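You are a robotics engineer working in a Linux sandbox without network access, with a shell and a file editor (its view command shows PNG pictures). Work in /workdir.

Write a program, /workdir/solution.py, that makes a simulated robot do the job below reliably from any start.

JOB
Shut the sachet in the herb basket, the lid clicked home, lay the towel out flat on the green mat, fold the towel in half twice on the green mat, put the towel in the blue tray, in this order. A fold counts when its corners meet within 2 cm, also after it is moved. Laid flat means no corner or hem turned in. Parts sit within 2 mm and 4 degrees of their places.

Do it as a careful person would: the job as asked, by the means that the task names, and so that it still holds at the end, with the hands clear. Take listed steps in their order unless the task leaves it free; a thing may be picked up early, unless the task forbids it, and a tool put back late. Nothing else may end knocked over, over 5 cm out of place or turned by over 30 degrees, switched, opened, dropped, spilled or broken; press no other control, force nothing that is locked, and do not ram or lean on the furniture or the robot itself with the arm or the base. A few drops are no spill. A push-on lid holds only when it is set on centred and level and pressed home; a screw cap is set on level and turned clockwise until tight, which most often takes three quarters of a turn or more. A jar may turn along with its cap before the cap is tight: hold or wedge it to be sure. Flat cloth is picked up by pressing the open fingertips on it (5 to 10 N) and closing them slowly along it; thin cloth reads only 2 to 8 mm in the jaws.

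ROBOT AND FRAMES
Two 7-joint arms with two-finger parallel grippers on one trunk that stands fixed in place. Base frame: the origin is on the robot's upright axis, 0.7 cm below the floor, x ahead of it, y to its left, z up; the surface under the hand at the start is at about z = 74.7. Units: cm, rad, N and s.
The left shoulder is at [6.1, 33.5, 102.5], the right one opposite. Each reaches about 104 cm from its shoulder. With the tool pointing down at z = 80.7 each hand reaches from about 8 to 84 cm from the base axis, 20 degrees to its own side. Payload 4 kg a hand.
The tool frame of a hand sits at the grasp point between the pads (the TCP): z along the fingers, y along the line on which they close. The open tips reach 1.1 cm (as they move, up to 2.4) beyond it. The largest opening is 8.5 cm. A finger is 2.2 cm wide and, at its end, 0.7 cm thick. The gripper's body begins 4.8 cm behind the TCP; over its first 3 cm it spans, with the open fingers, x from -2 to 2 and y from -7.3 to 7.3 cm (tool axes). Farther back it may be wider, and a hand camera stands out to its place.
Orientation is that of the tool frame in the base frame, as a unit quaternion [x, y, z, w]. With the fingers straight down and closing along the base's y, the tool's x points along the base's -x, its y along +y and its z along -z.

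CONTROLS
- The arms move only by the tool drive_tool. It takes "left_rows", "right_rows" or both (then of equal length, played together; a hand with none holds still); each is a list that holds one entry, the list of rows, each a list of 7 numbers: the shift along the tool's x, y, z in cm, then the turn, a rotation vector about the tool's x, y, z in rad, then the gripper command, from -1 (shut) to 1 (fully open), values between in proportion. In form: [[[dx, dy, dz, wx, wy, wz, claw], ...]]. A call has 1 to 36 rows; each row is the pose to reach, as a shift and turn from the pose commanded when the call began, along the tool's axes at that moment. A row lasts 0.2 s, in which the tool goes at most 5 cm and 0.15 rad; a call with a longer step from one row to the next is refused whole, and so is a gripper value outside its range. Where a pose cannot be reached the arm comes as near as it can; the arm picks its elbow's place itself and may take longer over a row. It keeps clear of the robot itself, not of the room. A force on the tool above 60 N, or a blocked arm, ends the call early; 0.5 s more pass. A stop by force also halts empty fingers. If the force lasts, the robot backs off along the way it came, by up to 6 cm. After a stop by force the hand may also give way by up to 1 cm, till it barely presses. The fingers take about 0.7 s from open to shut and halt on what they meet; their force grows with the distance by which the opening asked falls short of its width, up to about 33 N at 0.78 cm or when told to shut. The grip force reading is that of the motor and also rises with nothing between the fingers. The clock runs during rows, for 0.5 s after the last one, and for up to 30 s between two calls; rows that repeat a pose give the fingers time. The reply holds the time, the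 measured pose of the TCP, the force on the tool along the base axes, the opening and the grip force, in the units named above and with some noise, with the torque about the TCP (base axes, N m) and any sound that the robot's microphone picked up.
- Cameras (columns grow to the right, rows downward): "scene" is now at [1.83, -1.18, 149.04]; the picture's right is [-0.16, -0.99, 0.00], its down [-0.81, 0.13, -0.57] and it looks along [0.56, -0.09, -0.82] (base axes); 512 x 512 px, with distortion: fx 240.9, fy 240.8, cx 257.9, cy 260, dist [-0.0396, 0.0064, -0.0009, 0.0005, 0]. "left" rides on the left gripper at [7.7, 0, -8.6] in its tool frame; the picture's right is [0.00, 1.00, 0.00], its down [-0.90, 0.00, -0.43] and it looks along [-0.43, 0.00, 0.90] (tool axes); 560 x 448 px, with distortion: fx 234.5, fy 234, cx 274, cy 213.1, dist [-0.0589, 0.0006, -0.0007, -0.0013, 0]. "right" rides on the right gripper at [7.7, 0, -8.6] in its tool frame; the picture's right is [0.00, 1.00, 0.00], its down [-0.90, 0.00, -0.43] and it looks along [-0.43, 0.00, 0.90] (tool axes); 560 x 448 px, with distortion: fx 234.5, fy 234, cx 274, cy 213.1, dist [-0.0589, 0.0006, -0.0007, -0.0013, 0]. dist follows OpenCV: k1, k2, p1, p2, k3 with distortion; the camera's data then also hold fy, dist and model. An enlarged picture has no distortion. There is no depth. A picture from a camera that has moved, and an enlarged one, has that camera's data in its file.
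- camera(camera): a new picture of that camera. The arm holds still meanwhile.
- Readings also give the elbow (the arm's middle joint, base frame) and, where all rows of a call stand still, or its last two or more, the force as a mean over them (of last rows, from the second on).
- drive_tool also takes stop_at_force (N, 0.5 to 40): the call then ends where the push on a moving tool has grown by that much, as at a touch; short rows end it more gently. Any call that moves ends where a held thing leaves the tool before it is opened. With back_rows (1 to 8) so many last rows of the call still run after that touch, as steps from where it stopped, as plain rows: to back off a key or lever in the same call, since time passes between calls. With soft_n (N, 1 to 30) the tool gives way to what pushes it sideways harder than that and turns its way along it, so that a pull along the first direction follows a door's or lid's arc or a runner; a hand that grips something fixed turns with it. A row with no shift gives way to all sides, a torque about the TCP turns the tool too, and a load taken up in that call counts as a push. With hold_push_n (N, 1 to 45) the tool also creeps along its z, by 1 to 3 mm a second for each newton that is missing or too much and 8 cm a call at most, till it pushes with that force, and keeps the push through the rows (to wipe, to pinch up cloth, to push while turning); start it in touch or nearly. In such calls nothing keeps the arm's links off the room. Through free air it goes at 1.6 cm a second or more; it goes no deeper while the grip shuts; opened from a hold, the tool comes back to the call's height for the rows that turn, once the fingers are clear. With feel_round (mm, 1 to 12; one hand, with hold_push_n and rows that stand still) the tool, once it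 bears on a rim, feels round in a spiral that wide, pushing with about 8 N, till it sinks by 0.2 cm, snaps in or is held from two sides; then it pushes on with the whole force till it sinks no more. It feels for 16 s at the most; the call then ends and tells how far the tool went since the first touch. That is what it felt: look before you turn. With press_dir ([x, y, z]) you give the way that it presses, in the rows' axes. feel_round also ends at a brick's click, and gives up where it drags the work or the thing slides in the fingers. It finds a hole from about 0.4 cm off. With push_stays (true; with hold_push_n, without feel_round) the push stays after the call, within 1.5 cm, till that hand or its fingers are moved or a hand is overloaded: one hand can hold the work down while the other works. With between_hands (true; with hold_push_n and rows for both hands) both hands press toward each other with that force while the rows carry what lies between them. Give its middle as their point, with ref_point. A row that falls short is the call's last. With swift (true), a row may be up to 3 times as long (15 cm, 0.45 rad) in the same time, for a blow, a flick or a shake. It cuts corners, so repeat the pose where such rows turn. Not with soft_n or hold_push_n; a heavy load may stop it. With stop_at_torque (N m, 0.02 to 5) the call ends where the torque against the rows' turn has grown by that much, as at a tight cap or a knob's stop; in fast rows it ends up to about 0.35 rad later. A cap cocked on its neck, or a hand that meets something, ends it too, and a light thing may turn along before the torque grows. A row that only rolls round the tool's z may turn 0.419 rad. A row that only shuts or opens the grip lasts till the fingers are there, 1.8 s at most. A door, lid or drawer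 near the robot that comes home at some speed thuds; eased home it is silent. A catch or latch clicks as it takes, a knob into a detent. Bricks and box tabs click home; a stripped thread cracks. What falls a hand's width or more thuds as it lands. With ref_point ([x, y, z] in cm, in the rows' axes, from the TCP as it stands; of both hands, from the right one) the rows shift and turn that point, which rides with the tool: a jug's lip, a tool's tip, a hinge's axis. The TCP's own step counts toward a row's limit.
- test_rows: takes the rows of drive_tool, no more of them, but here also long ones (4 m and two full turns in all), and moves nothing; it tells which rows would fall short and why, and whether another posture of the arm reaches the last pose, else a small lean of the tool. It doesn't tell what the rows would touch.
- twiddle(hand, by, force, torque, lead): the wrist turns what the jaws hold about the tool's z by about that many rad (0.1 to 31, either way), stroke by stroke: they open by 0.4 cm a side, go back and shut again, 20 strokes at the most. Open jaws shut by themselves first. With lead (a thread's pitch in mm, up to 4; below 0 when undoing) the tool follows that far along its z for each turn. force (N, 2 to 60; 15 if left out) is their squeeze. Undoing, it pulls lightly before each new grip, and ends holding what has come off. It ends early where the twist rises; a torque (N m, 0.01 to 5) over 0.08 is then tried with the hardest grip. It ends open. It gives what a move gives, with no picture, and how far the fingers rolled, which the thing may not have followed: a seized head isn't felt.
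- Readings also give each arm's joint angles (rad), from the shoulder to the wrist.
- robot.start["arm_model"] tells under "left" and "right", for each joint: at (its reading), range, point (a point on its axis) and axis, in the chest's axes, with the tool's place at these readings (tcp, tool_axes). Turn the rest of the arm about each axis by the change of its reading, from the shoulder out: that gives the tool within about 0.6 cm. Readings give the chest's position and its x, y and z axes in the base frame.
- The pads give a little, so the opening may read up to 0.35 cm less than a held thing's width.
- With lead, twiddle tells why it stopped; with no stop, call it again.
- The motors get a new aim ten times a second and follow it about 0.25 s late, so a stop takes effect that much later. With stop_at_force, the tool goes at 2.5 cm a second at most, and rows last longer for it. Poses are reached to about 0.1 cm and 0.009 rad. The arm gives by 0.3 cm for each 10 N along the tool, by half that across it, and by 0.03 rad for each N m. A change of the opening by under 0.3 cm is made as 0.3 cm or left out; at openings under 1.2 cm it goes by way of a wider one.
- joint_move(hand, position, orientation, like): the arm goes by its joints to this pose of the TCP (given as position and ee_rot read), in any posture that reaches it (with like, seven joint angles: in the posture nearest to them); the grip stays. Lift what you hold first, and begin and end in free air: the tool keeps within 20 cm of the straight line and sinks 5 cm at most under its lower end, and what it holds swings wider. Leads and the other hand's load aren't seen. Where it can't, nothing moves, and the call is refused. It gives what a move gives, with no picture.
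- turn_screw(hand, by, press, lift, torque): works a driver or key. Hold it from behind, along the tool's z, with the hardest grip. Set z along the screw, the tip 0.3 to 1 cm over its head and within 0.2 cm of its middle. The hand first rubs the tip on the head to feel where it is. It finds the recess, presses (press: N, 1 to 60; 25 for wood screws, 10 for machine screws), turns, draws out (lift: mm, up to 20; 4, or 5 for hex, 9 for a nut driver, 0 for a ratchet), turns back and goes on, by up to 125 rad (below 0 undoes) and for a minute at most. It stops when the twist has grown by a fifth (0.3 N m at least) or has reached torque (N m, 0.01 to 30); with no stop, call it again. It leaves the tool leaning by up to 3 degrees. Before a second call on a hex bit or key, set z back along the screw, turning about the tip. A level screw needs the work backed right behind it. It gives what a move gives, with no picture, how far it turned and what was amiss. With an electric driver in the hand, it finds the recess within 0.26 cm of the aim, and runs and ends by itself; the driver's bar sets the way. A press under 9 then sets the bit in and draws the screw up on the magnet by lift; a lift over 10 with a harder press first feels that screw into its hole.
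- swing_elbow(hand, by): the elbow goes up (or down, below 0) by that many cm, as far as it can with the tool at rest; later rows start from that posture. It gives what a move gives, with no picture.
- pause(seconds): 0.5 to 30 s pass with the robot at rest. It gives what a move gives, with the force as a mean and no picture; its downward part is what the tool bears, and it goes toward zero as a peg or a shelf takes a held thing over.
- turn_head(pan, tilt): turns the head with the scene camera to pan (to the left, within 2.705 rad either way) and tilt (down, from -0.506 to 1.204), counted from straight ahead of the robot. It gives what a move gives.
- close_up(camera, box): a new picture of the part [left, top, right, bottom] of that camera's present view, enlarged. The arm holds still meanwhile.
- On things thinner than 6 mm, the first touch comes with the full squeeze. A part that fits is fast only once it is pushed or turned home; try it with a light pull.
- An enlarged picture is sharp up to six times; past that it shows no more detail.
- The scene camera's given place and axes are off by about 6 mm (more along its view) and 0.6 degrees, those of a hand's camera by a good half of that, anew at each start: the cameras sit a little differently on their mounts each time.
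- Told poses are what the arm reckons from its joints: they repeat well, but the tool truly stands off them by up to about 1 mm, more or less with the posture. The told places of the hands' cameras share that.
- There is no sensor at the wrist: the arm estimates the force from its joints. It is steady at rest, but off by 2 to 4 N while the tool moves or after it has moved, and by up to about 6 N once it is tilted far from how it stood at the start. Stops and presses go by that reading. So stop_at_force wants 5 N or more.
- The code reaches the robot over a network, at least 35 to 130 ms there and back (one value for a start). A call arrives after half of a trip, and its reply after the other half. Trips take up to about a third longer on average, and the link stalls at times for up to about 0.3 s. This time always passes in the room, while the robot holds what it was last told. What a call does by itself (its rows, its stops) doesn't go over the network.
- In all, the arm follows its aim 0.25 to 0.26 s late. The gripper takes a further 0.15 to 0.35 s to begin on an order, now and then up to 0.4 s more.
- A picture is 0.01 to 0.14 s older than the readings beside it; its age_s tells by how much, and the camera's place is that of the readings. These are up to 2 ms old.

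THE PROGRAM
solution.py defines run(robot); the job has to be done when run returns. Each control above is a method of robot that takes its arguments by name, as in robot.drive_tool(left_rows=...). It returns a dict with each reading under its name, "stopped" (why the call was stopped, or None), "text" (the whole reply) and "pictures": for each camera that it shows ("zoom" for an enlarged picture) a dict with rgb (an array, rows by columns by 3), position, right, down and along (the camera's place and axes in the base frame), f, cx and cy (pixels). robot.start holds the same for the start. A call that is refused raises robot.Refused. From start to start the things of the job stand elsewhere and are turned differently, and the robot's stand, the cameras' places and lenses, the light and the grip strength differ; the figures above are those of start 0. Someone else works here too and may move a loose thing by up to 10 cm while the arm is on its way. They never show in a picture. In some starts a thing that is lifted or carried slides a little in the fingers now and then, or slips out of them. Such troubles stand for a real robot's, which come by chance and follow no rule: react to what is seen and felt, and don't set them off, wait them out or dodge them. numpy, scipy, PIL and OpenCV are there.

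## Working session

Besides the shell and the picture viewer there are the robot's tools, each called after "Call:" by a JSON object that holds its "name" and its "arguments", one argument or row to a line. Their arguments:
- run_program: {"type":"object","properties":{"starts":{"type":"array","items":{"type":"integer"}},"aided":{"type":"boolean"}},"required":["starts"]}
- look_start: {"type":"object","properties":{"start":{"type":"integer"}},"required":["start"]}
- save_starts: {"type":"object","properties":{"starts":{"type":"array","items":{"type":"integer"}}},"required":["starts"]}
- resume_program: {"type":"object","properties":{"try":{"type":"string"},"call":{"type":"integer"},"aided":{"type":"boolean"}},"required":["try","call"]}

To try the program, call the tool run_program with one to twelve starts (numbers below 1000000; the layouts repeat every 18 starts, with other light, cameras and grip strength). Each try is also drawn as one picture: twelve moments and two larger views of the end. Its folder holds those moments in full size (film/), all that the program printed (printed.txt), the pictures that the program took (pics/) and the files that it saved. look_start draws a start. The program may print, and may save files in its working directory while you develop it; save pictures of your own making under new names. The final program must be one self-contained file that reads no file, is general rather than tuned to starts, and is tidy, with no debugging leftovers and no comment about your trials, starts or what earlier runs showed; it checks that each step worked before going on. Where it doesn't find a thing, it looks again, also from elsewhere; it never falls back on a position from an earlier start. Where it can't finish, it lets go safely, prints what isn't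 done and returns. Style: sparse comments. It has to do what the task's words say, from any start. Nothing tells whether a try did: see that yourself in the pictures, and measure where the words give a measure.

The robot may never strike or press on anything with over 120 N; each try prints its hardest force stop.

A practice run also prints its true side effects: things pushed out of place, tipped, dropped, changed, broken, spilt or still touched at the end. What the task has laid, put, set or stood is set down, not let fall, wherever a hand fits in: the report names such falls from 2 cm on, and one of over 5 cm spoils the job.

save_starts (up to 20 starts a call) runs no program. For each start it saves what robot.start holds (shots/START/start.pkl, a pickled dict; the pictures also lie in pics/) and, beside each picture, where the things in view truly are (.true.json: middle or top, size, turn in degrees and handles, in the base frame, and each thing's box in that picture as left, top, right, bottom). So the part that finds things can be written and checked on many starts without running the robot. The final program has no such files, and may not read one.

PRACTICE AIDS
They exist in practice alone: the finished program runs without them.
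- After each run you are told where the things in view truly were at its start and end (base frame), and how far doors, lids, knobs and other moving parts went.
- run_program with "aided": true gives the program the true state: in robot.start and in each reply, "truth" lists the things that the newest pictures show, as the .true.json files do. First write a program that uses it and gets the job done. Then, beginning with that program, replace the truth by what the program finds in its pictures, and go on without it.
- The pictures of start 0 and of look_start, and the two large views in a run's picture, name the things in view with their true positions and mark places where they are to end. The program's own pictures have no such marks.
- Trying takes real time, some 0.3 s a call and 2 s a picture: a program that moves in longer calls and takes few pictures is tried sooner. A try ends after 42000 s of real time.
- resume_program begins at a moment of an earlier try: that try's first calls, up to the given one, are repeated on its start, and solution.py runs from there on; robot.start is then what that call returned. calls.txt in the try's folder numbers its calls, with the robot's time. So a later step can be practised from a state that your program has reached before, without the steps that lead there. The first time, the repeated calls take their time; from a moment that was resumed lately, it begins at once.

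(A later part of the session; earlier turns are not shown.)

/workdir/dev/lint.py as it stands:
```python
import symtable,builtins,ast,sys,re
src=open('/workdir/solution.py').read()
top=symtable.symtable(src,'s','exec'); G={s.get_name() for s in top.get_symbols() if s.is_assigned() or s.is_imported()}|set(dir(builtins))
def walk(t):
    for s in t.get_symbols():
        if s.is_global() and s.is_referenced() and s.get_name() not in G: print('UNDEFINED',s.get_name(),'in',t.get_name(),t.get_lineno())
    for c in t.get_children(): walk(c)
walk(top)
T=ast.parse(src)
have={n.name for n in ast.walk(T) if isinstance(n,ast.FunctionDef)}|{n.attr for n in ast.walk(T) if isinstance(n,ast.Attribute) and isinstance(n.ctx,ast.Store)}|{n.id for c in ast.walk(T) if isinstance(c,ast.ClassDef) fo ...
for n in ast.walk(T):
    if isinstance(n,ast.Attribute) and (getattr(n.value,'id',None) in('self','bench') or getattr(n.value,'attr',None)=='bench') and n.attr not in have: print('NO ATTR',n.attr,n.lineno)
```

View /workdir/pics/m.png

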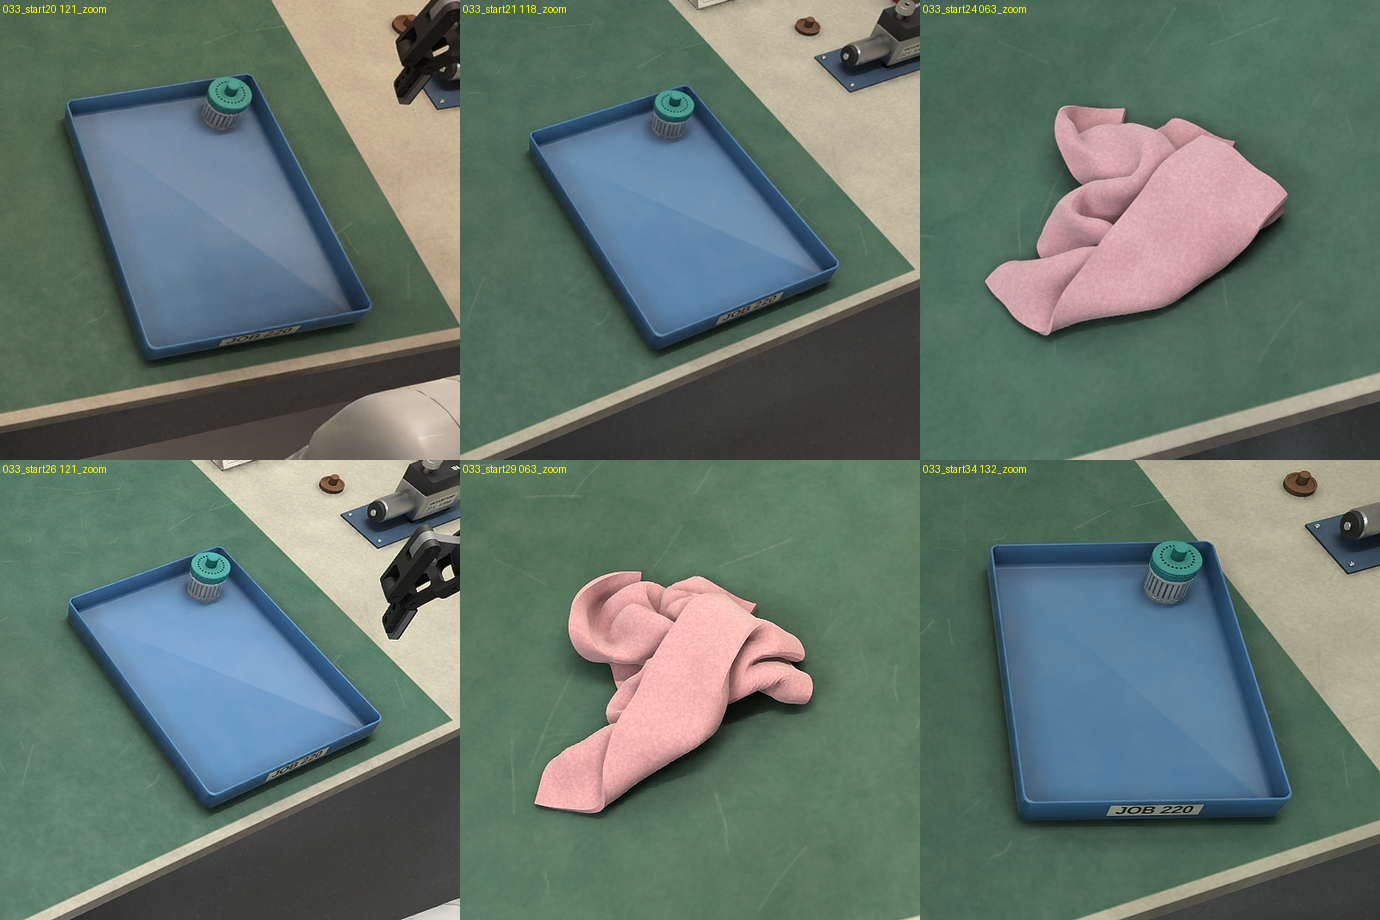

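```bash
cd /workdir && ls && cat src/p1_core.py
```

```text
dev
pics
runs
shots
solution.py
src
start0
"""Shuts the sachet in the herb basket, spreads the towel, folds it twice and lays it in the tray.

Lengths are in cm, angles in rad. A tool pose is the vector [x, y, z, yaw, lean x, lean y, opening]:
yaw is the heading of the camera's side, lean the way the fingers point, as an angle from straight down.
"""
import contextlib
import itertools

import cv2
import numpy as np
from scipy import ndimage
from scipy.optimize import least_squares
from scipy.spatial.transform import Rotation

PI = np.pi
UP = np.array([0.0, 0.0, 1.0])
SIDE = {"left": 1, "right": -1}
OTHER = {"left": "right", "right": "left"}
UPPER_ARM, FOREARM, HAND = 42.08, 31.43, 30.95
WIDE = 8.5


class Trouble(Exception):
    """A step went wrong and may be tried again."""


def persist(step, recover, times):
    for left in range(times - 1, -1, -1):
        try:
            return step()
        except Trouble as trouble:
            if not left:
                raise
            print(f"{trouble}; trying again")
        with contextlib.suppress(Trouble):
            recover()


def norm(v):
    return float(np.linalg.norm(v))


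def unit(v):
    return np.asarray(v, float) / max(norm(v), 1e-9)


def heading(v):
    return float(np.arctan2(v[1], v[0]))


def towards(angle):
    return np.array([np.cos(angle), np.sin(angle)])


def left_of(v):
    return np.array([-v[1], v[0]])


def wrap(angle, period=2 * PI):
    return (angle + period / 2) % period - period / 2


def at(xy, z):
    return np.array([xy[0], xy[1], z], float)


def pose(p, yaw, lean=(0, 0), opening=WIDE):
    return np.array([*p, yaw, *lean, opening], float)


def moved(q, shift=(0, 0, 0), opening=None):
    return np.array([*(q[:3] + shift), *q[3:6], q[6] if opening is None else opening])


def lean_matrix(lean):
    return Rotation.from_rotvec([lean[1], -lean[0], 0]).as_matrix()


def tool_axes(q):
    c, s = towards(q[3])
    return lean_matrix(q[4:6]) @ np.array([[c, s, 0], [s, -c, 0], [0, 0, -1]])


def tip_length(opening):
    """How far the fingertips reach beyond the TCP."""
    return 1.1 + 0.935 * (np.sqrt(5.715 ** 2 - (opening / 2 - 0.49) ** 2) - 4.3)


def tips_at(p, yaw, lean=(0, 0), opening=0.0):
    """The pose that has the point between the fingertips at p."""
    q = pose(p, yaw, lean, opening)
    return moved(q, -tool_axes(q)[:, 2] * tip_length(opening))


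def shoulder(hand):
    return np.array([6.1, 33.5 * SIDE[hand], 102.5])


def outward(hand, p):
    return unit(p[:2] - shoulder(hand)[:2])


def ease(hand, q):
    """Room left to the arm's nearest limit, roughly in rad; below 0 the pose is out of reach."""
    z = tool_axes(q)[:, 2]
    wrist = q[:3] - HAND * z - shoulder(hand)
    d = norm(wrist)
    if not 24.5 < d < 73:
        return min(d - 24.5, 73 - d) / 10
    bend = np.arccos((d * d + FOREARM ** 2 - UPPER_ARM ** 2) / (2 * d * FOREARM))
    slope = np.arcsin(wrist[2] / d) - bend
    forearm = at(unit(wrist[:2]) * np.cos(slope), np.sin(slope))
    return min(2.04 - np.arccos(np.clip(forearm @ z, -1, 1)), (d - 24.5) / 10, (73 - d) / 10,
               1.25 + SIDE[hand] * heading(wrist), 2.5 - abs(q[3] - heading(wrist)))


def least_lean(hand, points, yaw, lean=(0, 0), room=0.08):
    """The lean nearest the given one with which the fingertips reach all the points."""
    out = outward(hand, np.mean(points, axis=0))
    options = [lean + out * a for a in sorted(np.arange(-0.4, 1.1, 0.04), key=abs)]
    rooms = []
    for option in options:
        rooms.append(min(ease(hand, tips_at(p, yaw, option)) for p in points))
        if rooms[-1] >= room:
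            return option
    return options[int(np.argmax(rooms))]


def reaching(hand, p, yaw, lean=(0, 0), opening=0.0):
    return tips_at(p, yaw, least_lean(hand, [p], yaw, lean), opening)


class View:
    """A picture with its camera."""

    def __init__(self, picture, shift=0.0):
        self.rgb = np.asarray(picture["rgb"], np.uint8)
        self.origin = np.asarray(picture["position"], float) + shift
        self.axes = np.array([picture["right"], picture["down"], picture["along"]], float)
        self.focal = np.array([picture["f"], picture.get("fy") or picture["f"]])
        self.centre = np.array([picture["cx"], picture["cy"]])
        self.dist = np.zeros(5) if picture.get("dist") is None else np.asarray(picture["dist"], float)

    def distort(self, xy):
        k1, k2, p1, p2, k3 = self.dist
        x, y = xy[..., 0], xy[..., 1]
        r2 = np.minimum(x * x + y * y, 4.0)
        g = 1 + r2 * (k1 + r2 * (k2 + r2 * k3))
        return np.stack([x * g + 2 * p1 * x * y + p2 * (r2 + 2 * x * x),
                         y * g + p1 * (r2 + 2 * y * y) + 2 * p2 * x * y], -1)

    def project(self, points):
        c = (np.asarray(points, float) - self.origin) @ self.axes.T
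        return self.distort(c[..., :2] / np.maximum(c[..., 2:], 0.1)) * self.focal + self.centre

    def rays(self, pixels):
        seen = (np.asarray(pixels, float) - self.centre) / self.focal
        xy = seen
        for _ in range(8):
            xy = xy + seen - self.distort(xy)
        return xy @ self.axes[:2] + self.axes[2]

    def on_plane(self, pixels, z):
        rays = self.rays(pixels)
        return self.origin[:2] + rays[..., :2] * (z - self.origin[2]) / np.minimum(rays[..., 2:], -0.02)

    def sample(self, points):
        """Colours at a grid of points; black outside the picture."""
        return cv2.remap(self.rgb, self.project(points).astype(np.float32), None, cv2.INTER_LINEAR)


class Body:
    """The robot's arms and cameras."""

    def __init__(self, robot):
        self.robot = robot
        self.state = robot.start
        self.asked = {hand: WIDE for hand in SIDE}
        self.mount_error = {camera: np.zeros(3) for camera in ("left", "right", "scene")}

    def call(self, control, **arguments):
        try:
            reply = getattr(self.robot, control)(**arguments)
        except self.robot.Refused as refusal:
            raise Trouble(f"{control} was refused: {refusal}")
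        if "left_position" in reply:
            self.state = reply
        return reply

    def position(self, hand):
        return np.array(self.state[hand + "_position"], float)

    def axes(self, hand):
        return Rotation.from_quat(self.state[hand + "_ee_rot"]).as_matrix()

    def opening(self, hand):
        return self.state[hand + "_opening"]

    def push(self, hand):
        return (self.state.get(hand + "_mean force") or self.state[hand + "_wrist_force"])[2]

    def heard(self, *sounds):
        return any(line.startswith("heard") and sound in line
                   for line in self.state["text"].splitlines() for sound in sounds)

    def tips(self, hand):
        return self.position(hand) + self.axes(hand)[:, 2] * tip_length(self.opening(hand))

    def pose(self, hand):
        p, axes = self.position(hand), self.axes(hand)
        lean = unit(axes[:2, 2]) * np.arccos(np.clip(-axes[2, 2], -1, 1))
        ahead = heading(outward(hand, p - HAND * axes[:, 2]))
        yaw = ahead + wrap(heading(lean_matrix(lean).T @ axes[:, 0]) - ahead)
        return pose(p, yaw, lean, self.asked[hand])

    def drive(self, paths, **options):
        """Plays one pose a row for each hand; tells whether the robot stopped early."""
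        for first in range(0, len(next(iter(paths.values()))), 36):
            rows = {}
            for hand, path in paths.items():
                p, back = self.position(hand), self.axes(hand).T
                part = path[first:first + 36]
                rows[hand + "_rows"] = [[
                    np.r_[back @ (q[:3] - p), Rotation.from_matrix(back @ tool_axes(q)).as_rotvec(),
                          np.clip(2 * q[6] / WIDE - 1, -1, 1)].tolist() for q in part]]
                self.asked[hand] = part[-1][6]
            if self.call("drive_tool", **rows, **options)["stopped"]:
                return True
            for hand, path in paths.items():
                if not options and norm(self.position(hand) - path[first:first + 36][-1][:3]) > 1.5:
                    return True
        return False

    def move(self, ways, step=4.5, **options):
        """Takes the hands through their waypoints together, at most step cm a row."""
        now = {hand: self.pose(hand) for hand in ways}
        paths = {hand: [] for hand in ways}
        for aims in zip(*ways.values()):
            gaps = {hand: aim - now[hand] for hand, aim in zip(ways, aims)}
            n = 1 + int(max(max(norm(g[:3]) / step, (abs(g[3]) + norm(g[4:6])) / 0.14) for g in gaps.values()))
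            for hand, gap in gaps.items():
                paths[hand] += [now[hand] + gap * (k + 1) / n for k in range(n)]
                now[hand] = now[hand] + gap
        stopped = self.drive(paths, **options)
        if stopped and not options:
            raise Trouble(f"a move ended early: {self.state['stopped'] or 'out of reach'}")
        return stopped

    def go(self, hand, *way, **options):
        return self.move({hand: way}, **options)

    def grip(self, opening, *hands):
        self.drive({hand: [moved(self.pose(hand), opening=opening)] for hand in hands})

    def look(self, camera):
        picture = self.call("camera", camera=camera)["pictures"][camera]
        return self.view(camera, picture)

    def view(self, camera, picture):
        error = self.mount_error[camera]
        return View(picture, error if camera == "scene" else self.axes(camera) @ error)

    def zoom(self, camera, view, points):
        """A close-up of the part of the view that holds the points."""
        pixels, size = view.project(points), np.array(view.rgb.shape[1::-1])
        half = size / 2 * min(1.0, np.max(np.ptp(pixels, axis=0) / size))
        middle = np.clip((pixels.min(axis=0) + pixels.max(axis=0)) / 2, half, size - half)
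        box = [int(v) for v in (*(middle - half), *(middle + half))]
        return self.view(camera, self.call("close_up", camera=camera, box=box)["pictures"]["zoom"])
```

```bash
cd /workdir && cat src/p2_vision.py
```

```text
TRAY_SIZE, TRAY_RIM, TRAY_FLOOR = np.array([36.0, 26.0]), 3.5, 0.4
PROFILES = {  # (radius, height over the foot) of what makes a part's outline
    "sachet": [(1.4, 0.0), (1.83, 0.45), (1.83, 2.75), (1.4, 3.2)],
    "lid": [(2.8, 0.0), (2.8, 1.0), (0.8, 2.7)],
    "basket": [(2.15, 0.0), (2.77, 3.3), (2.77, 3.6), (2.45, 4.4)],
}
COMPASS = towards(np.linspace(0, 2 * PI, 48, endpoint=False)).T


def tints(rgb):
    logs = np.log(cv2.GaussianBlur(rgb.astype(np.float32), (0, 0), 0.8) + 6)
    return logs[..., 0] - logs[..., 1], logs[..., 2] - logs[..., 1]


def colours(rgb):
    """A mask for each thing's colour; the mat serves as the white balance."""
    red, blue = tints(rgb)
    mat = (red < -0.08) & (blue + red / 2 < -0.15) & (abs(blue - red - 0.05) < 0.25)
    if mat.mean() > 0.05:
        red = red - np.clip(np.median(red[mat]) + 0.27, -0.12, 0.12)
        blue = blue - np.clip(np.median(blue[mat]) + 0.19, -0.12, 0.12)
    cool, green = blue - red, -blue - red / 2
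    return {
        "mat": (abs(cool - 0.05) < 0.22) & (green > 0.18),
        "tray": (cool > 0.24) & (green < 0.13),
        "towel": (red > 0.12) & (blue > -0.11 - 0.15 * red),
        "olive": (cool < -0.17) & (green > 0.22),
        "teal": (cool > 0.25) & (green > 0.13),
        "greenish": (cool > -0.1) & (green > 0.1) & (red < -0.1),
        "grey": (cool < 0.2) & (green < 0.19) & (red < 0.25),
        "not blue": cool < 0.07,
    }


def part_masks(name, masks):
    """Several masks for a part, as glare or its background may spoil one."""
    return {"sachet": [masks["olive"]], "lid": [masks["teal"], masks["greenish"]],
            "basket": [masks["grey"], masks["grey"] & masks["not blue"], masks["not blue"]]}[name]


def blobs(mask, speck=3):
    """Outer contours in pixels, the largest first."""
    kernel = cv2.getStructuringElement(cv2.MORPH_ELLIPSE, (speck, speck))
    mask = cv2.morphologyEx(cv2.medianBlur(np.uint8(mask), 3), cv2.MORPH_OPEN, kernel)
    contours, _ = cv2.findContours(mask, cv2.RETR_LIST, cv2.CHAIN_APPROX_NONE)
    outer = [c for c in contours if cv2.contourArea(c, True) < -20]
    return [c[:, 0].astype(float) for c in sorted(outer, key=cv2.contourArea, reverse=True)]


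def area(polygon):
    return cv2.contourArea(np.float32(polygon))


def depth_in(polygon, p):
    return cv2.pointPolygonTest(np.float32(polygon), (float(p[0]), float(p[1])), True)


def bounding_box(polygon):
    """Middle, long axis and size of the smallest rectangle round the polygon."""
    middle, size, degrees = cv2.minAreaRect(np.float32(polygon))
    axis = towards(np.radians(degrees) + (PI / 2 if size[0] < size[1] else 0))
    return np.array(middle), axis, np.array(sorted(size, reverse=True))


def rectangle(middle, axis, size):
    return np.array([middle + axis * a * size[0] / 2 + left_of(axis) * b * size[1] / 2
                     for a, b in ((1, 1), (-1, 1), (-1, -1), (1, -1))])


def fit_solid(view, pixels, solid, guess):
    """Fits a convex solid's outline to a blob; gives its parameters and the misfit in cm."""
    seen = (pixels @ COMPASS.T).max(axis=0) + 0.4
    pixel = (solid(guess).mean(axis=0) - view.origin) @ view.axes[2] / view.focal[0]
    fit = least_squares(lambda x: (view.project(solid(x)) @ COMPASS.T).max(axis=0) - seen, guess,
                        loss="soft_l1", max_nfev=30)
    return fit.x, np.percentile(abs(fit.fun), 75) * abs(pixel)


def part_solid(name, foot):
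    return np.concatenate([np.c_[COMPASS * r, np.full(len(COMPASS), h)] for r, h in PROFILES[name]]) + foot


def find_part(view, name, z, near, within, tolerance, any_height=False):
    """The middle of the part's foot, or None."""
    radius, height = PROFILES[name][1]
    best, least = None, tolerance
    for pixels in itertools.chain(*(blobs(mask, 5)[:25] for mask in part_masks(name, colours(view.rgb)))):
        polygon = view.on_plane(pixels, z + height)
        middle = polygon.mean(axis=0)
        if norm(middle - near[:2]) < within and 0.5 < area(polygon) / (PI * radius ** 2) < 3.5:
            x, misfit = fit_solid(view, pixels, lambda x: part_solid(name, [*x, z][:3]),
                                  at(middle, z) if any_height else middle)
            if misfit < least:
                best, least = np.array([*x, z][:3]), misfit
    return best


def find_mat(view, z):
    polygons = [view.on_plane(p, z) for p in blobs(colours(view.rgb)["mat"], 5)[:6]]
    polygons = [p for p in polygons if area(p) > 150 and np.abs(p).max() < 150]
    if not polygons or area(polygons[0]) < 1500:
        return None
    return cv2.convexHull(np.float32(np.concatenate(polygons)))[:, 0].astype(float)


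def find_tray(view, z, mat):
    """The tray's middle and long axis, or None."""
    def solid(x):
        return np.array([at(p, z + h) for p in rectangle(x[:2], towards(x[2]), TRAY_SIZE) for h in (0.3, TRAY_RIM)])

    masks = colours(view.rgb)
    for pixels in blobs(ndimage.binary_closing(masks["tray"] | masks["teal"]))[:4]:
        middle, axis, size = bounding_box(view.on_plane(pixels, z + TRAY_RIM))
        if depth_in(mat, middle) > 0 and size[1] > 15:
            x, misfit = fit_solid(view, pixels, solid, np.array([*middle, heading(axis)]))
            if misfit < 1.5:
                return x[:2], towards(x[2])
    return None


def finger_outline(opening):
    """Points on the open fingertips' outline as the hand's camera sees it, in the tool's axes."""
    y, z = opening / 2, tip_length(opening)
    edges = [((0.83, y + 0.8, z - 0.5), (0.83, y + 0.8, z - 0.1)), ((0.83, y + 0.7, z), (0.83, y + 0.2, z)),
             ((0.7, y, z), (-0.7, y, z)), ((-1.07, y, z - 0.4), (-1.07, y, z - 2.2))]
    side = np.concatenate([np.linspace(a, b, 10) for a, b in edges])
    return np.concatenate([side, side * [1, -1, 1]])


def camera_offset(view, fingers):
    """How far the camera truly is from its told place, by where it sees the fingertips against the mat."""
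    red, blue = tints(view.rgb)
    green = np.uint8(np.clip(-(red + blue) * 250 + 60, 0, 255))
    _, behind = cv2.threshold(cv2.medianBlur(green, 5), 0, 1, cv2.THRESH_OTSU)
    field = ndimage.distance_transform_edt(behind) - ndimage.distance_transform_edt(1 - behind)
    field = ndimage.gaussian_filter(field - np.sign(field) / 2, 1)

    def misses(offset):
        u, v = view.project(fingers - offset).T
        return np.r_[ndimage.map_coordinates(field, [v, u], order=1, mode="nearest"), offset]

    fits = [least_squares(misses, guess, loss="soft_l1") for guess in itertools.product((-0.3, 0.3), repeat=3)]
    best = min(fits, key=lambda fit: fit.cost)
    return best.x if np.percentile(abs(best.fun), 75) < 3.5 else None
```

```bash
cd /workdir && cat src/p3_basket.py; cat dev/hooks.py dev/tail.py dev/mk.sh dev/b4.py
```

```text
class Bench(Body):
    """The robot with what it knows of the mat and the tray."""

    def __init__(self, robot):
        super().__init__(robot)
        self.z = 74.5  # a guess until the mat has been felt
        self.mat = self.tray = self.tray_axis = None

    def rest_pose(self, hand):
        return pose([33, 50 * SIDE[hand], 104], 0.3 * SIDE[hand])

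    def park(self, *hands):
        ways = {}
        for hand in hands or SIDE:
            now, rest = self.pose(hand), self.rest_pose(hand)
            if norm(now[:3] - rest[:3]) > 2:
                rise = max(0.0, self.z + 15 - now[2])
                ways[hand] = [reaching(hand, self.tips(hand) + UP * rise, now[3], now[4:6], now[6]), rest]
        if ways:
            self.move(ways)

    def home(self, hand):
        q = self.rest_pose(hand)
        self.call("joint_move", hand=hand, position=q[:3].tolist(), like=[-0.5 * SIDE[hand], 0.2, 0, 1.7, 0, 1.2, 0],
                  orientation=Rotation.from_matrix(tool_axes(q)).as_quat().tolist())

    def scene_views(self, target):
        """The head camera's view, then others turned about the target."""
        yield self.look("scene")
        for pan in (0, 0.3, -0.3):
            self.call("turn_head", pan=heading(target) + pan, tilt=0.96)
            yield self.look("scene")

    def find_bench(self):
        for view in self.scene_views((60, -10)):
            self.mat = find_mat(view, self.z)
            tray = None if self.mat is None else find_tray(view, self.z, self.mat)
            if tray is not None:
                self.tray, self.tray_axis = tray
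                return view
        raise Trouble("the mat and the tray are not to be seen")

    def tray_outline(self, margin=0.0):
        return rectangle(self.tray, self.tray_axis, TRAY_SIZE + 2 * margin)

    def bare_spot(self, hand, view):
        xs, ys = np.arange(15, 95.0), np.arange(-70, 70.0)
        grid = np.stack([*np.meshgrid(xs, ys), np.full((len(ys), len(xs)), self.z)], -1)
        bare = cv2.remap(np.uint8(colours(view.rgb)["mat"]), np.float32(view.project(grid)), None, cv2.INTER_NEAREST)
        room = ndimage.distance_transform_edt(np.pad(cv2.medianBlur(bare, 3), 1))[1:-1, 1:-1]
        away = np.linalg.norm(grid[..., :2] - shoulder(hand)[:2], axis=-1)
        score = np.where((away > 35) & (away < 76), np.minimum(room, 10) - away / 30, -9)
        return grid.reshape(-1, 3)[np.argmax(score), :2]

    def calibrate(self, hand, spot):
        """Feels the mat's height and finds how the hand's camera sits on its mount."""
        yaw = heading(outward(hand, spot))
        lean = least_lean(hand, [at(spot, self.z), at(spot, self.z + 12)], yaw)
        self.go(hand, *(tips_at(at(spot, self.z + h), yaw, lean) for h in (12, 2.5)))
        if not self.go(hand, tips_at(at(spot, self.z - 3.5), yaw, lean), step=0.25, stop_at_force=7):
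            raise Trouble("the mat wasn't felt")
        self.z = self.tips(hand)[2] - 1.1 * np.sin(norm(lean))
        above = moved(self.pose(hand), UP * 1.0, opening=WIDE)
        self.drive({hand: [moved(above, opening=0), above]})
        fingers = self.position(hand) + finger_outline(self.opening(hand)) @ self.axes(hand).T
        around = fingers + np.array(list(itertools.product((-0.8, 0.8), repeat=3)))[:, None]
        offset = camera_offset(self.zoom(hand, self.look(hand), around.reshape(-1, 3)), fingers)
        if offset is None:
            raise Trouble("the fingertips weren't made out")
        self.mount_error[hand] = self.axes(hand).T @ offset

    def get_ready(self):
        for hand in SIDE:
            self.home(hand)
        view = self.find_bench()
        for hand in SIDE:
            self.calibrate(hand, self.bare_spot(hand, view))
            self.park(hand)


class BasketWork:
    """The right hand puts the sachet into the basket and presses the lid on."""

    HAND = "right"
    BASKET_HEIGHT, LID_SEAT = 4.4, 3.6
    GRIPS = {"sachet": (2.2, 3.15), "lid": (1.45, 1.6)}  # the fingertips' height over the foot, the width held

    def __init__(self, bench):
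        self.bench = bench
        self.floor = bench.z + TRAY_FLOOR
        self.places = {}
        self.yaw, self.lean = 0.0, np.zeros(2)
        self.view = self.put_back = None

    def over(self, xy, height, opening):
        return tips_at(at(xy, self.floor + height), self.yaw, self.lean, opening)

    def viewpoint(self, xy):
        """Where the fingers go so that the camera looks straight down on xy."""
        q = pose((0, 0, 0), self.yaw, self.lean)
        return xy[:2] - (tool_axes(q) @ [7.7, 0, -10])[:2] + 1.5 * towards(self.yaw)

    def overviews(self):
        bench, hand = self.bench, self.HAND
        bench.park()
        view = bench.find_bench()
        yield bench.zoom("scene", view, [at(p, bench.z + 2) for p in bench.tray_outline(7)])
        for turn in (0, 1.2, -1.2):
            yaw = heading(outward(hand, bench.tray)) + turn
            bench.go(hand, reaching(hand, at(bench.tray, bench.z + 28), yaw, opening=WIDE))
            yield bench.look(hand)

    def survey(self, *names):
        for view in self.overviews():
            for name in set(names) - set(self.places):
                foot = find_part(view, name, self.floor, self.bench.tray, 32, 0.5)
                if foot is not None:
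                    self.places[name] = foot
            if set(names) <= set(self.places):
                break
        else:
            raise Trouble("not found: " + ", ".join(set(names) - set(self.places)))
        middle = np.mean(list(self.places.values()), axis=0)[:2]
        ahead = heading(outward(self.HAND, middle))
        self.yaw = ahead + np.clip(wrap(heading(middle - self.bench.tray) - ahead), -1.8, 1.8)
        self.lean = least_lean(self.HAND, [p + UP * h for p in self.places.values() for h in (1, 10)], self.yaw)

    def inspect(self, name, height=9.0, opening=WIDE):
        """Looks down on a part from close by, following it if it has been moved."""
        aim = self.places.pop(name)
        for _ in range(3):
            self.bench.go(self.HAND, self.over(self.viewpoint(aim), height, opening))
            self.view = self.bench.look(self.HAND)
            foot = find_part(self.view, name, self.floor, aim, 14, 0.2, any_height=True)
            if foot is None:
                break
            if norm(foot[:2] - aim[:2]) < 1.6:
                self.places[name] = foot
                return foot
            aim = foot
        raise Trouble(f"the {name} isn't where it was")

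    def locate(self, name):
        if name in self.places:
            with contextlib.suppress(Trouble):
                return self.inspect(name)
        self.survey(name)
        return self.inspect(name)

    def take(self, name):
        bench, hand = self.bench, self.HAND
        height, width = self.GRIPS[name]
        foot = self.locate(name)
        level = 0.0 if depth_in(bench.tray_outline(), foot) > 0 else -TRAY_FLOOR
        if name == "lid" and foot[2] > self.floor + 2.5:
            level = self.LID_SEAT + 0.5
        grasp = moved(self.over(foot, level + height, width), opening=width + 2.2)
        bench.go(hand, moved(grasp, UP * 5), moved(grasp, UP * 2))
        if bench.go(hand, grasp, step=0.5, stop_at_force=10) and bench.position(hand)[2] > grasp[2] + 0.5:
            raise Trouble(f"the fingers met something on their way to the {name}")
        self.put_back = grasp
        bench.grip(0, hand)
        if abs(bench.opening(hand) - width) > 0.6:
            raise Trouble(f"the {name} isn't in the fingers")
        bench.go(hand, self.over(foot, height + max(self.BASKET_HEIGHT + 0.4, level + 1.5), 0), step=2.5)

    def bring_over_basket(self, name):
        height = self.GRIPS[name][0] + self.BASKET_HEIGHT
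        basket = self.inspect("basket", height + 0.6, 0)
        self.bench.go(self.HAND, self.over(basket - 4.5 * at(towards(self.yaw), 0), height + 1.2, 0),
                      self.over(basket, height + 1.2, 0), step=2.5)
        return basket

    def sachet_is_in(self):
        basket = self.locate("basket")
        u, v = self.view.project([at(basket[:2] + p, self.floor + 3.6) for p in COMPASS]).astype(int).T
        return colours(self.view.rgb)["olive"][v, u].mean() > 0.6

    def insert_sachet(self):
        bench, hand = self.bench, self.HAND
        if self.sachet_is_in():
            return
        self.take("sachet")
        low = self.over(self.bring_over_basket("sachet"), self.BASKET_HEIGHT + 0.05, 0)
        if bench.go(hand, low, step=0.4, stop_at_force=7) and bench.position(hand)[2] > low[2] + 1.2:
            raise Trouble("the sachet didn't go into the basket")
        self.let_go(5.0)
        if not self.sachet_is_in():
            raise Trouble("the sachet isn't in the basket")

    def shut_lid(self):
        bench, hand = self.bench, self.HAND
        if "basket" not in self.places:
            self.locate("basket")
        self.take("lid")
        home = self.over(self.bring_over_basket("lid"), self.LID_SEAT + self.GRIPS["lid"][0], 0)
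        bench.go(hand, moved(home, -UP * 0.8), step=0.25, stop_at_force=7)
        presses = [{"hold_push_n": 22}, {"hold_push_n": 35, "feel_round": 4}, {"hold_push_n": 45}]
        on_rim = bench.position(hand)[2] > home[2] + 0.45
        for press in presses[int(on_rim):]:
            if bench.heard("snap", "click") or bench.opening(hand) < 1:
                break
            bench.drive({hand: [bench.pose(hand)] * 8}, press_dir=(-bench.axes(hand)[2]).tolist(), **press)
        if not bench.heard("snap", "click"):
            raise Trouble("the lid didn't click")
        self.let_go(4.0)

    def let_go(self, opening):
        bench, hand = self.bench, self.HAND
        self.put_back = None
        bench.grip(opening, hand)
        bench.go(hand, self.over(bench.tips(hand), 9, opening))

    def recover(self):
        """Lifts the hand and sets a held part back where it stood."""
        bench, hand = self.bench, self.HAND
        bench.go(hand, moved(bench.pose(hand), UP * max(0.0, self.floor + 8 - bench.tips(hand)[2])))
        if self.put_back is not None and bench.asked[hand] == 0 and bench.opening(hand) > 1.0:
            place = moved(self.put_back, opening=0)
            bench.go(hand, moved(place, UP * (bench.position(hand)[2] - place[2])))
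            bench.go(hand, place, step=0.5, stop_at_force=7)
            self.let_go(bench.opening(hand) + 2)

    def run(self):
        with contextlib.suppress(Trouble):
            self.survey("sachet", "basket", "lid")
        persist(self.insert_sachet, self.recover, 6)
        persist(self.shut_lid, self.recover, 6)

# ---- dev hooks
import time as _time, traceback as _tb, builtins as _b
_T0=_time.time()
np.set_printoptions(precision=2,suppress=True,linewidth=200)
_LOG=open('log.txt','w',buffering=1)
def log(*a): _b.print(*a,file=_LOG)
def print(*a): _b.print(*a); log(*a)
_call=Body.call
Body.n=0; Body.truth={}; VERBOSE=False
def call(s,control,**k):
    s.n+=1
    out=_call(s,control,**k)
    if out.get('truth'): s.truth={**s.truth,**{t['name']:t for t in out['truth']}}
    if control not in('camera','close_up'):
        l=s.state
        hs=[h for h in SIDE if h+'_rows' in k or k.get('hand')==h]
        extra=[x.replace("the force on the tool changed by as much as was asked","FORCE").split("; the commanded")[0][:170] for x in l['text'].split('\n') if x and not x.startswith(('left_','right_','time','chest','head','left joints','right joints','truth'))]
        (print if VERBOSE or any('FORCE' not in e for e in extra) else log)(f"#{s.n} t={l['time']:.1f}", *[f"| {h[0].upper()} {l[h+'_position']} F{l.get(h+'_mean force') or l[h+'_wrist_force']} o={l[h+'_opening']} g={l[h+'_gripper_force']}" for h in hs], *extra)
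    else:
        t={t['name']:t for t in out.get('truth') or []}.get('towel')
        log(f"#{s.n} {control} {k['camera']}", (t['own_corners'],t['lies_open'],t['top_z']) if t else '')
    return out
Body.call=call

_run=run
def run(robot):
    try: _run(robot)
    except Exception as e:
        print('EXC',repr(e),[(f.name,f.lineno) for f in _tb.extract_tb(e.__traceback__)][-5:])
    print('real',round(_time.time()-_T0))
#!/bin/bash
cd /workdir; cat src/p*.py dev/hooks.py "$@" dev/tail.py > solution.py; python3 dev/lint.py; date
def run(robot):
    b=Bench(robot); b.get_ready()
    log('z',round(b.z,2),b.mount_error['left'],b.mount_error['right'])
    w=BasketWork(b); w.run()
    b.look('right')
    b.park(); v=b.look('scene'); c=b.truth['towel']['centre']; b.zoom('scene',v,[np.add(c,d) for d in itertools.product((-17,17),(-17,17),(0,))])
```

```bash
cd /workdir && ls runs | tail -8; for s in 20 21 24; do echo == $s; tail -12 runs/033_start$s/log.txt | cut -c1-220; done; grep -n -B3 -A3 snap runs/033_start2[016]/log.txt | cut -c1-220 | head -50
```

```text
032_start28
032_start33
033_start20
033_start21
033_start24
033_start26
033_start29
033_start34
== 20
#98 t=158.3 | R [42.57, -39.22, 103.89] F[-2.33, -1.15, 0.77] o=8.47 g=0.1
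#99 t=160.7 | R [32.95, -49.95, 103.97] F[-3.0, -1.0, 0.7] o=8.47 g=0.2
#100 camera scene ([[53.0, 18.3, 75.2], [46.6, 11.0, 75.1], [43.9, 13.1, 77.6], [40.5, 34.1, 75.1]], 0.27, 81.1)
#101 close_up scene ([[53.0, 18.3, 75.2], [46.6, 11.0, 75.1], [43.9, 13.1, 77.6], [40.5, 34.1, 75.1]], 0.27, 81.1)
#102 t=162.3 | R [42.77, -39.12, 103.78] F[-1.5, -1.7, 0.9] o=8.47 g=0.1
#103 camera right ([[53.0, 18.3, 75.2], [46.6, 11.0, 75.1], [43.9, 13.1, 77.6], [40.5, 34.1, 75.1]], 0.27, 81.1)
#104 t=164.8 | R [42.61, -39.47, 103.92] F[-1.7, -0.8, 1.8] o=8.47 g=0.0
#105 camera right ([[53.0, 18.3, 75.2], [46.6, 11.0, 75.1], [43.9, 13.1, 77.6], [40.5, 34.1, 75.1]], 0.27, 81.1)
#106 t=169.1 | R [42.62, -39.11, 103.86] F[-0.5, 0.1, 0.9] o=8.47 g=0.0
#107 camera right ([[53.0, 18.3, 75.2], [46.6, 11.0, 75.1], [43.9, 13.1, 77.6], [40.5, 34.1, 75.1]], 0.27, 81.1)
EXC Trouble('not found: basket') [('run', 645), ('persist', 30), ('shut_lid', 611), ('locate', 564), ('survey', 539)]
real 194
== 21
#95 t=138.9 | R [60.19, -33.43, 102.15] F[1.61, -1.01, 0.18] o=8.51 g=0.0
#96 t=141.4 | R [32.97, -49.95, 103.98] F[1.8, -0.9, 0.6] o=8.51 g=0.0
#97 camera scene ([[63.2, 22.2, 73.4], [58.4, 14.3, 73.4], [55.8, 15.3, 75.0], [49.5, 33.4, 73.3]], 0.27, 79.5)
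#98 close_up scene ([[63.2, 22.2, 73.4], [58.4, 14.3, 73.4], [55.8, 15.3, 75.0], [49.5, 33.4, 73.3]], 0.27, 79.5)
#99 t=144.5 | R [60.21, -33.6, 102.12] F[1.2, -0.3, 0.3] o=8.51 g=0.1
#100 camera right ([[63.2, 22.2, 73.4], [58.4, 14.3, 73.4], [55.8, 15.3, 75.0], [49.5, 33.4, 73.3]], 0.27, 79.5)
#101 t=147.7 | R [60.19, -33.27, 102.03] F[1.5, -0.4, 0.1] o=8.51 g=0.0
#102 camera right ([[63.2, 22.2, 73.4], [58.4, 14.3, 73.4], [55.8, 15.3, 75.0], [49.5, 33.4, 73.3]], 0.27, 79.5)
#103 t=151.9 | R [60.18, -33.41, 102.11] F[1.2, -0.7, 1.7] o=8.51 g=0.1
#104 camera right ([[63.2, 22.2, 73.4], [58.4, 14.3, 73.4], [55.8, 15.3, 75.0], [49.5, 33.4, 73.3]], 0.27, 79.5)
EXC Trouble('not found: basket') [('run', 645), ('persist', 30), ('shut_lid', 611), ('locate', 564), ('survey', 539)]
real 157
== 24
#40 t=72.1 | R [43.84, -35.14, 82.56] F[1.3, -0.2, -1.0] o=1.6 g=23.5
#41 camera right ([[56.0, 16.6, 73.7], [50.7, 7.1, 73.7], [49.8, 9.5, 76.7], [41.0, 28.4, 73.7]], 0.27, 79.2)
#42 t=73.5 | R [40.67, -40.59, 83.24] F[-0.4, -0.3, -0.4] o=1.6 g=23.6
#43 t=76.2 | R [40.85, -40.71, 81.3] F[-0.8, -0.1, 1.1] o=1.6 g=23.2 stopped in row 11 (right hand): FORCE
#44 t=78.4 | R [40.94, -40.73, 80.95] F[-2.78, 0.1, 18.52] o=1.55 g=23.7 heard: snap
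#45 t=81.2 | R [40.8, -40.68, 80.98] F[-0.74, 0.25, 0.0] o=3.97 g=0.1
#46 t=81.9 | R [40.72, -40.67, 84.22] F[-0.4, 0.4, -0.5] o=3.97 g=0.0
#47 camera right ([[56.0, 16.6, 73.7], [50.7, 7.1, 73.7], [49.8, 9.5, 76.7], [41.0, 28.4, 73.7]], 0.27, 79.2)
#48 t=85.3 | R [33.07, -50.01, 103.9] F[-0.1, -0.1, -0.4] o=8.53 g=0.0
#49 camera scene ([[56.0, 16.6, 73.7], [50.7, 7.1, 73.7], [49.8, 9.5, 76.7], [41.0, 28.4, 73.7]], 0.27, 79.2)
#50 close_up scene ([[56.0, 16.6, 73.7], [50.7, 7.1, 73.7], [49.8, 9.5, 76.7], [41.0, 28.4, 73.7]], 0.27, 79.2)
real 90
runs/033_start20/log.txt-43-#42 t=68.2 | R [55.51, -46.57, 84.58] F[-2.3, 0.9, 2.1] o=1.59 g=37.9
runs/033_start20/log.txt-44-#43 t=70.7 | R [55.73, -46.64, 83.19] F[1.1, -0.7, 0.8] o=1.59 g=37.5 stopped in row 10 (right hand): FORCE
runs/033_start20/log.txt-45-#44 t=88.1 | R [55.67, -46.62, 82.62] F[-0.66, -1.07, 9.12] o=1.59 g=38.1 the right tool went since the first touch: [-0.03, -0.01, -0.12]
runs/033_start20/log.txt:46:#45 t=90.3 | R [55.85, -46.65, 82.35] F[-6.42, 1.91, 35.6] o=1.59 g=38.0 heard: snap
runs/033_start20/log.txt-47-#46 t=92.4 | R [55.93, -46.64, 82.41] F[0.9, -1.32, 2.17] o=4.03 g=0.0
runs/033_start20/log.txt-48-#47 t=93.2 | R [55.47, -46.69, 83.69] F[0.5, -0.5, -0.5] o=4.03 g=0.1
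runs/033_start20/log.txt-49-a move ended early: out of reach; trying again
--
runs/033_start21/log.txt-51-#49 camera right ([[63.2, 22.2, 73.4], [58.4, 14.3, 73.4], [55.8, 15.3, 75.0], [49.5, 33.4, 73.3]], 0.27, 79.5)
runs/033_start21/log.txt-52-#50 t=79.9 | R [75.56, -37.98, 82.9] F[0.5, 0.9, 0.1] o=1.6 g=29.9
runs/033_start21/log.txt-53-#51 t=82.8 | R [75.63, -37.97, 81.05] F[1.0, -2.1, 2.9] o=1.6 g=30.4 stopped in row 12 (right hand): FORCE
runs/033_start21/log.txt:54:#52 t=85.0 | R [75.76, -37.97, 80.87] F[-3.55, -0.07, 16.93] o=1.6 g=29.7 heard: snap
runs/033_start21/log.txt-55-#53 t=87.2 | R [75.76, -37.98, 80.91] F[-0.66, 0.61, 1.09] o=4.03 g=0.1
runs/033_start21/log.txt-56-#54 t=88.0 | R [75.62, -38.04, 82.81] F[1.7, 0.0, 0.7] o=4.06 g=0.1
runs/033_start21/log.txt-57-a move ended early: out of reach; trying again
--
runs/033_start26/log.txt-42-#41 camera right ([[60.3, 15.7, 75.3], [55.6, 8.0, 74.9], [52.5, 8.4, 77.3], [45.9, 29.6, 74.9]], 0.27, 80.5)
runs/033_start26/log.txt-43-#42 t=70.2 | R [69.02, -49.45, 84.33] F[0.4, -1.0, -3.6] o=1.6 g=24.9
runs/033_start26/log.txt-44-#43 t=72.9 | R [69.14, -49.57, 82.62] F[-0.2, -0.8, -0.7] o=1.6 g=24.7 stopped in row 11 (right hand): FORCE
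runs/033_start26/log.txt:45:#44 t=75.1 | R [69.35, -49.6, 82.22] F[-2.82, 0.47, 15.56] o=1.6 g=24.8 heard: snap
runs/033_start26/log.txt-46-#45 t=77.3 | R [69.36, -49.61, 82.25] F[1.38, 0.63, -1.9] o=3.98 g=0.1
runs/033_start26/log.txt-47-#46 t=78.1 | R [69.18, -49.56, 84.32] F[1.9, -1.1, -3.2] o=3.98 g=0.0
runs/033_start26/log.txt-48-a move ended early: out of reach; trying again
```

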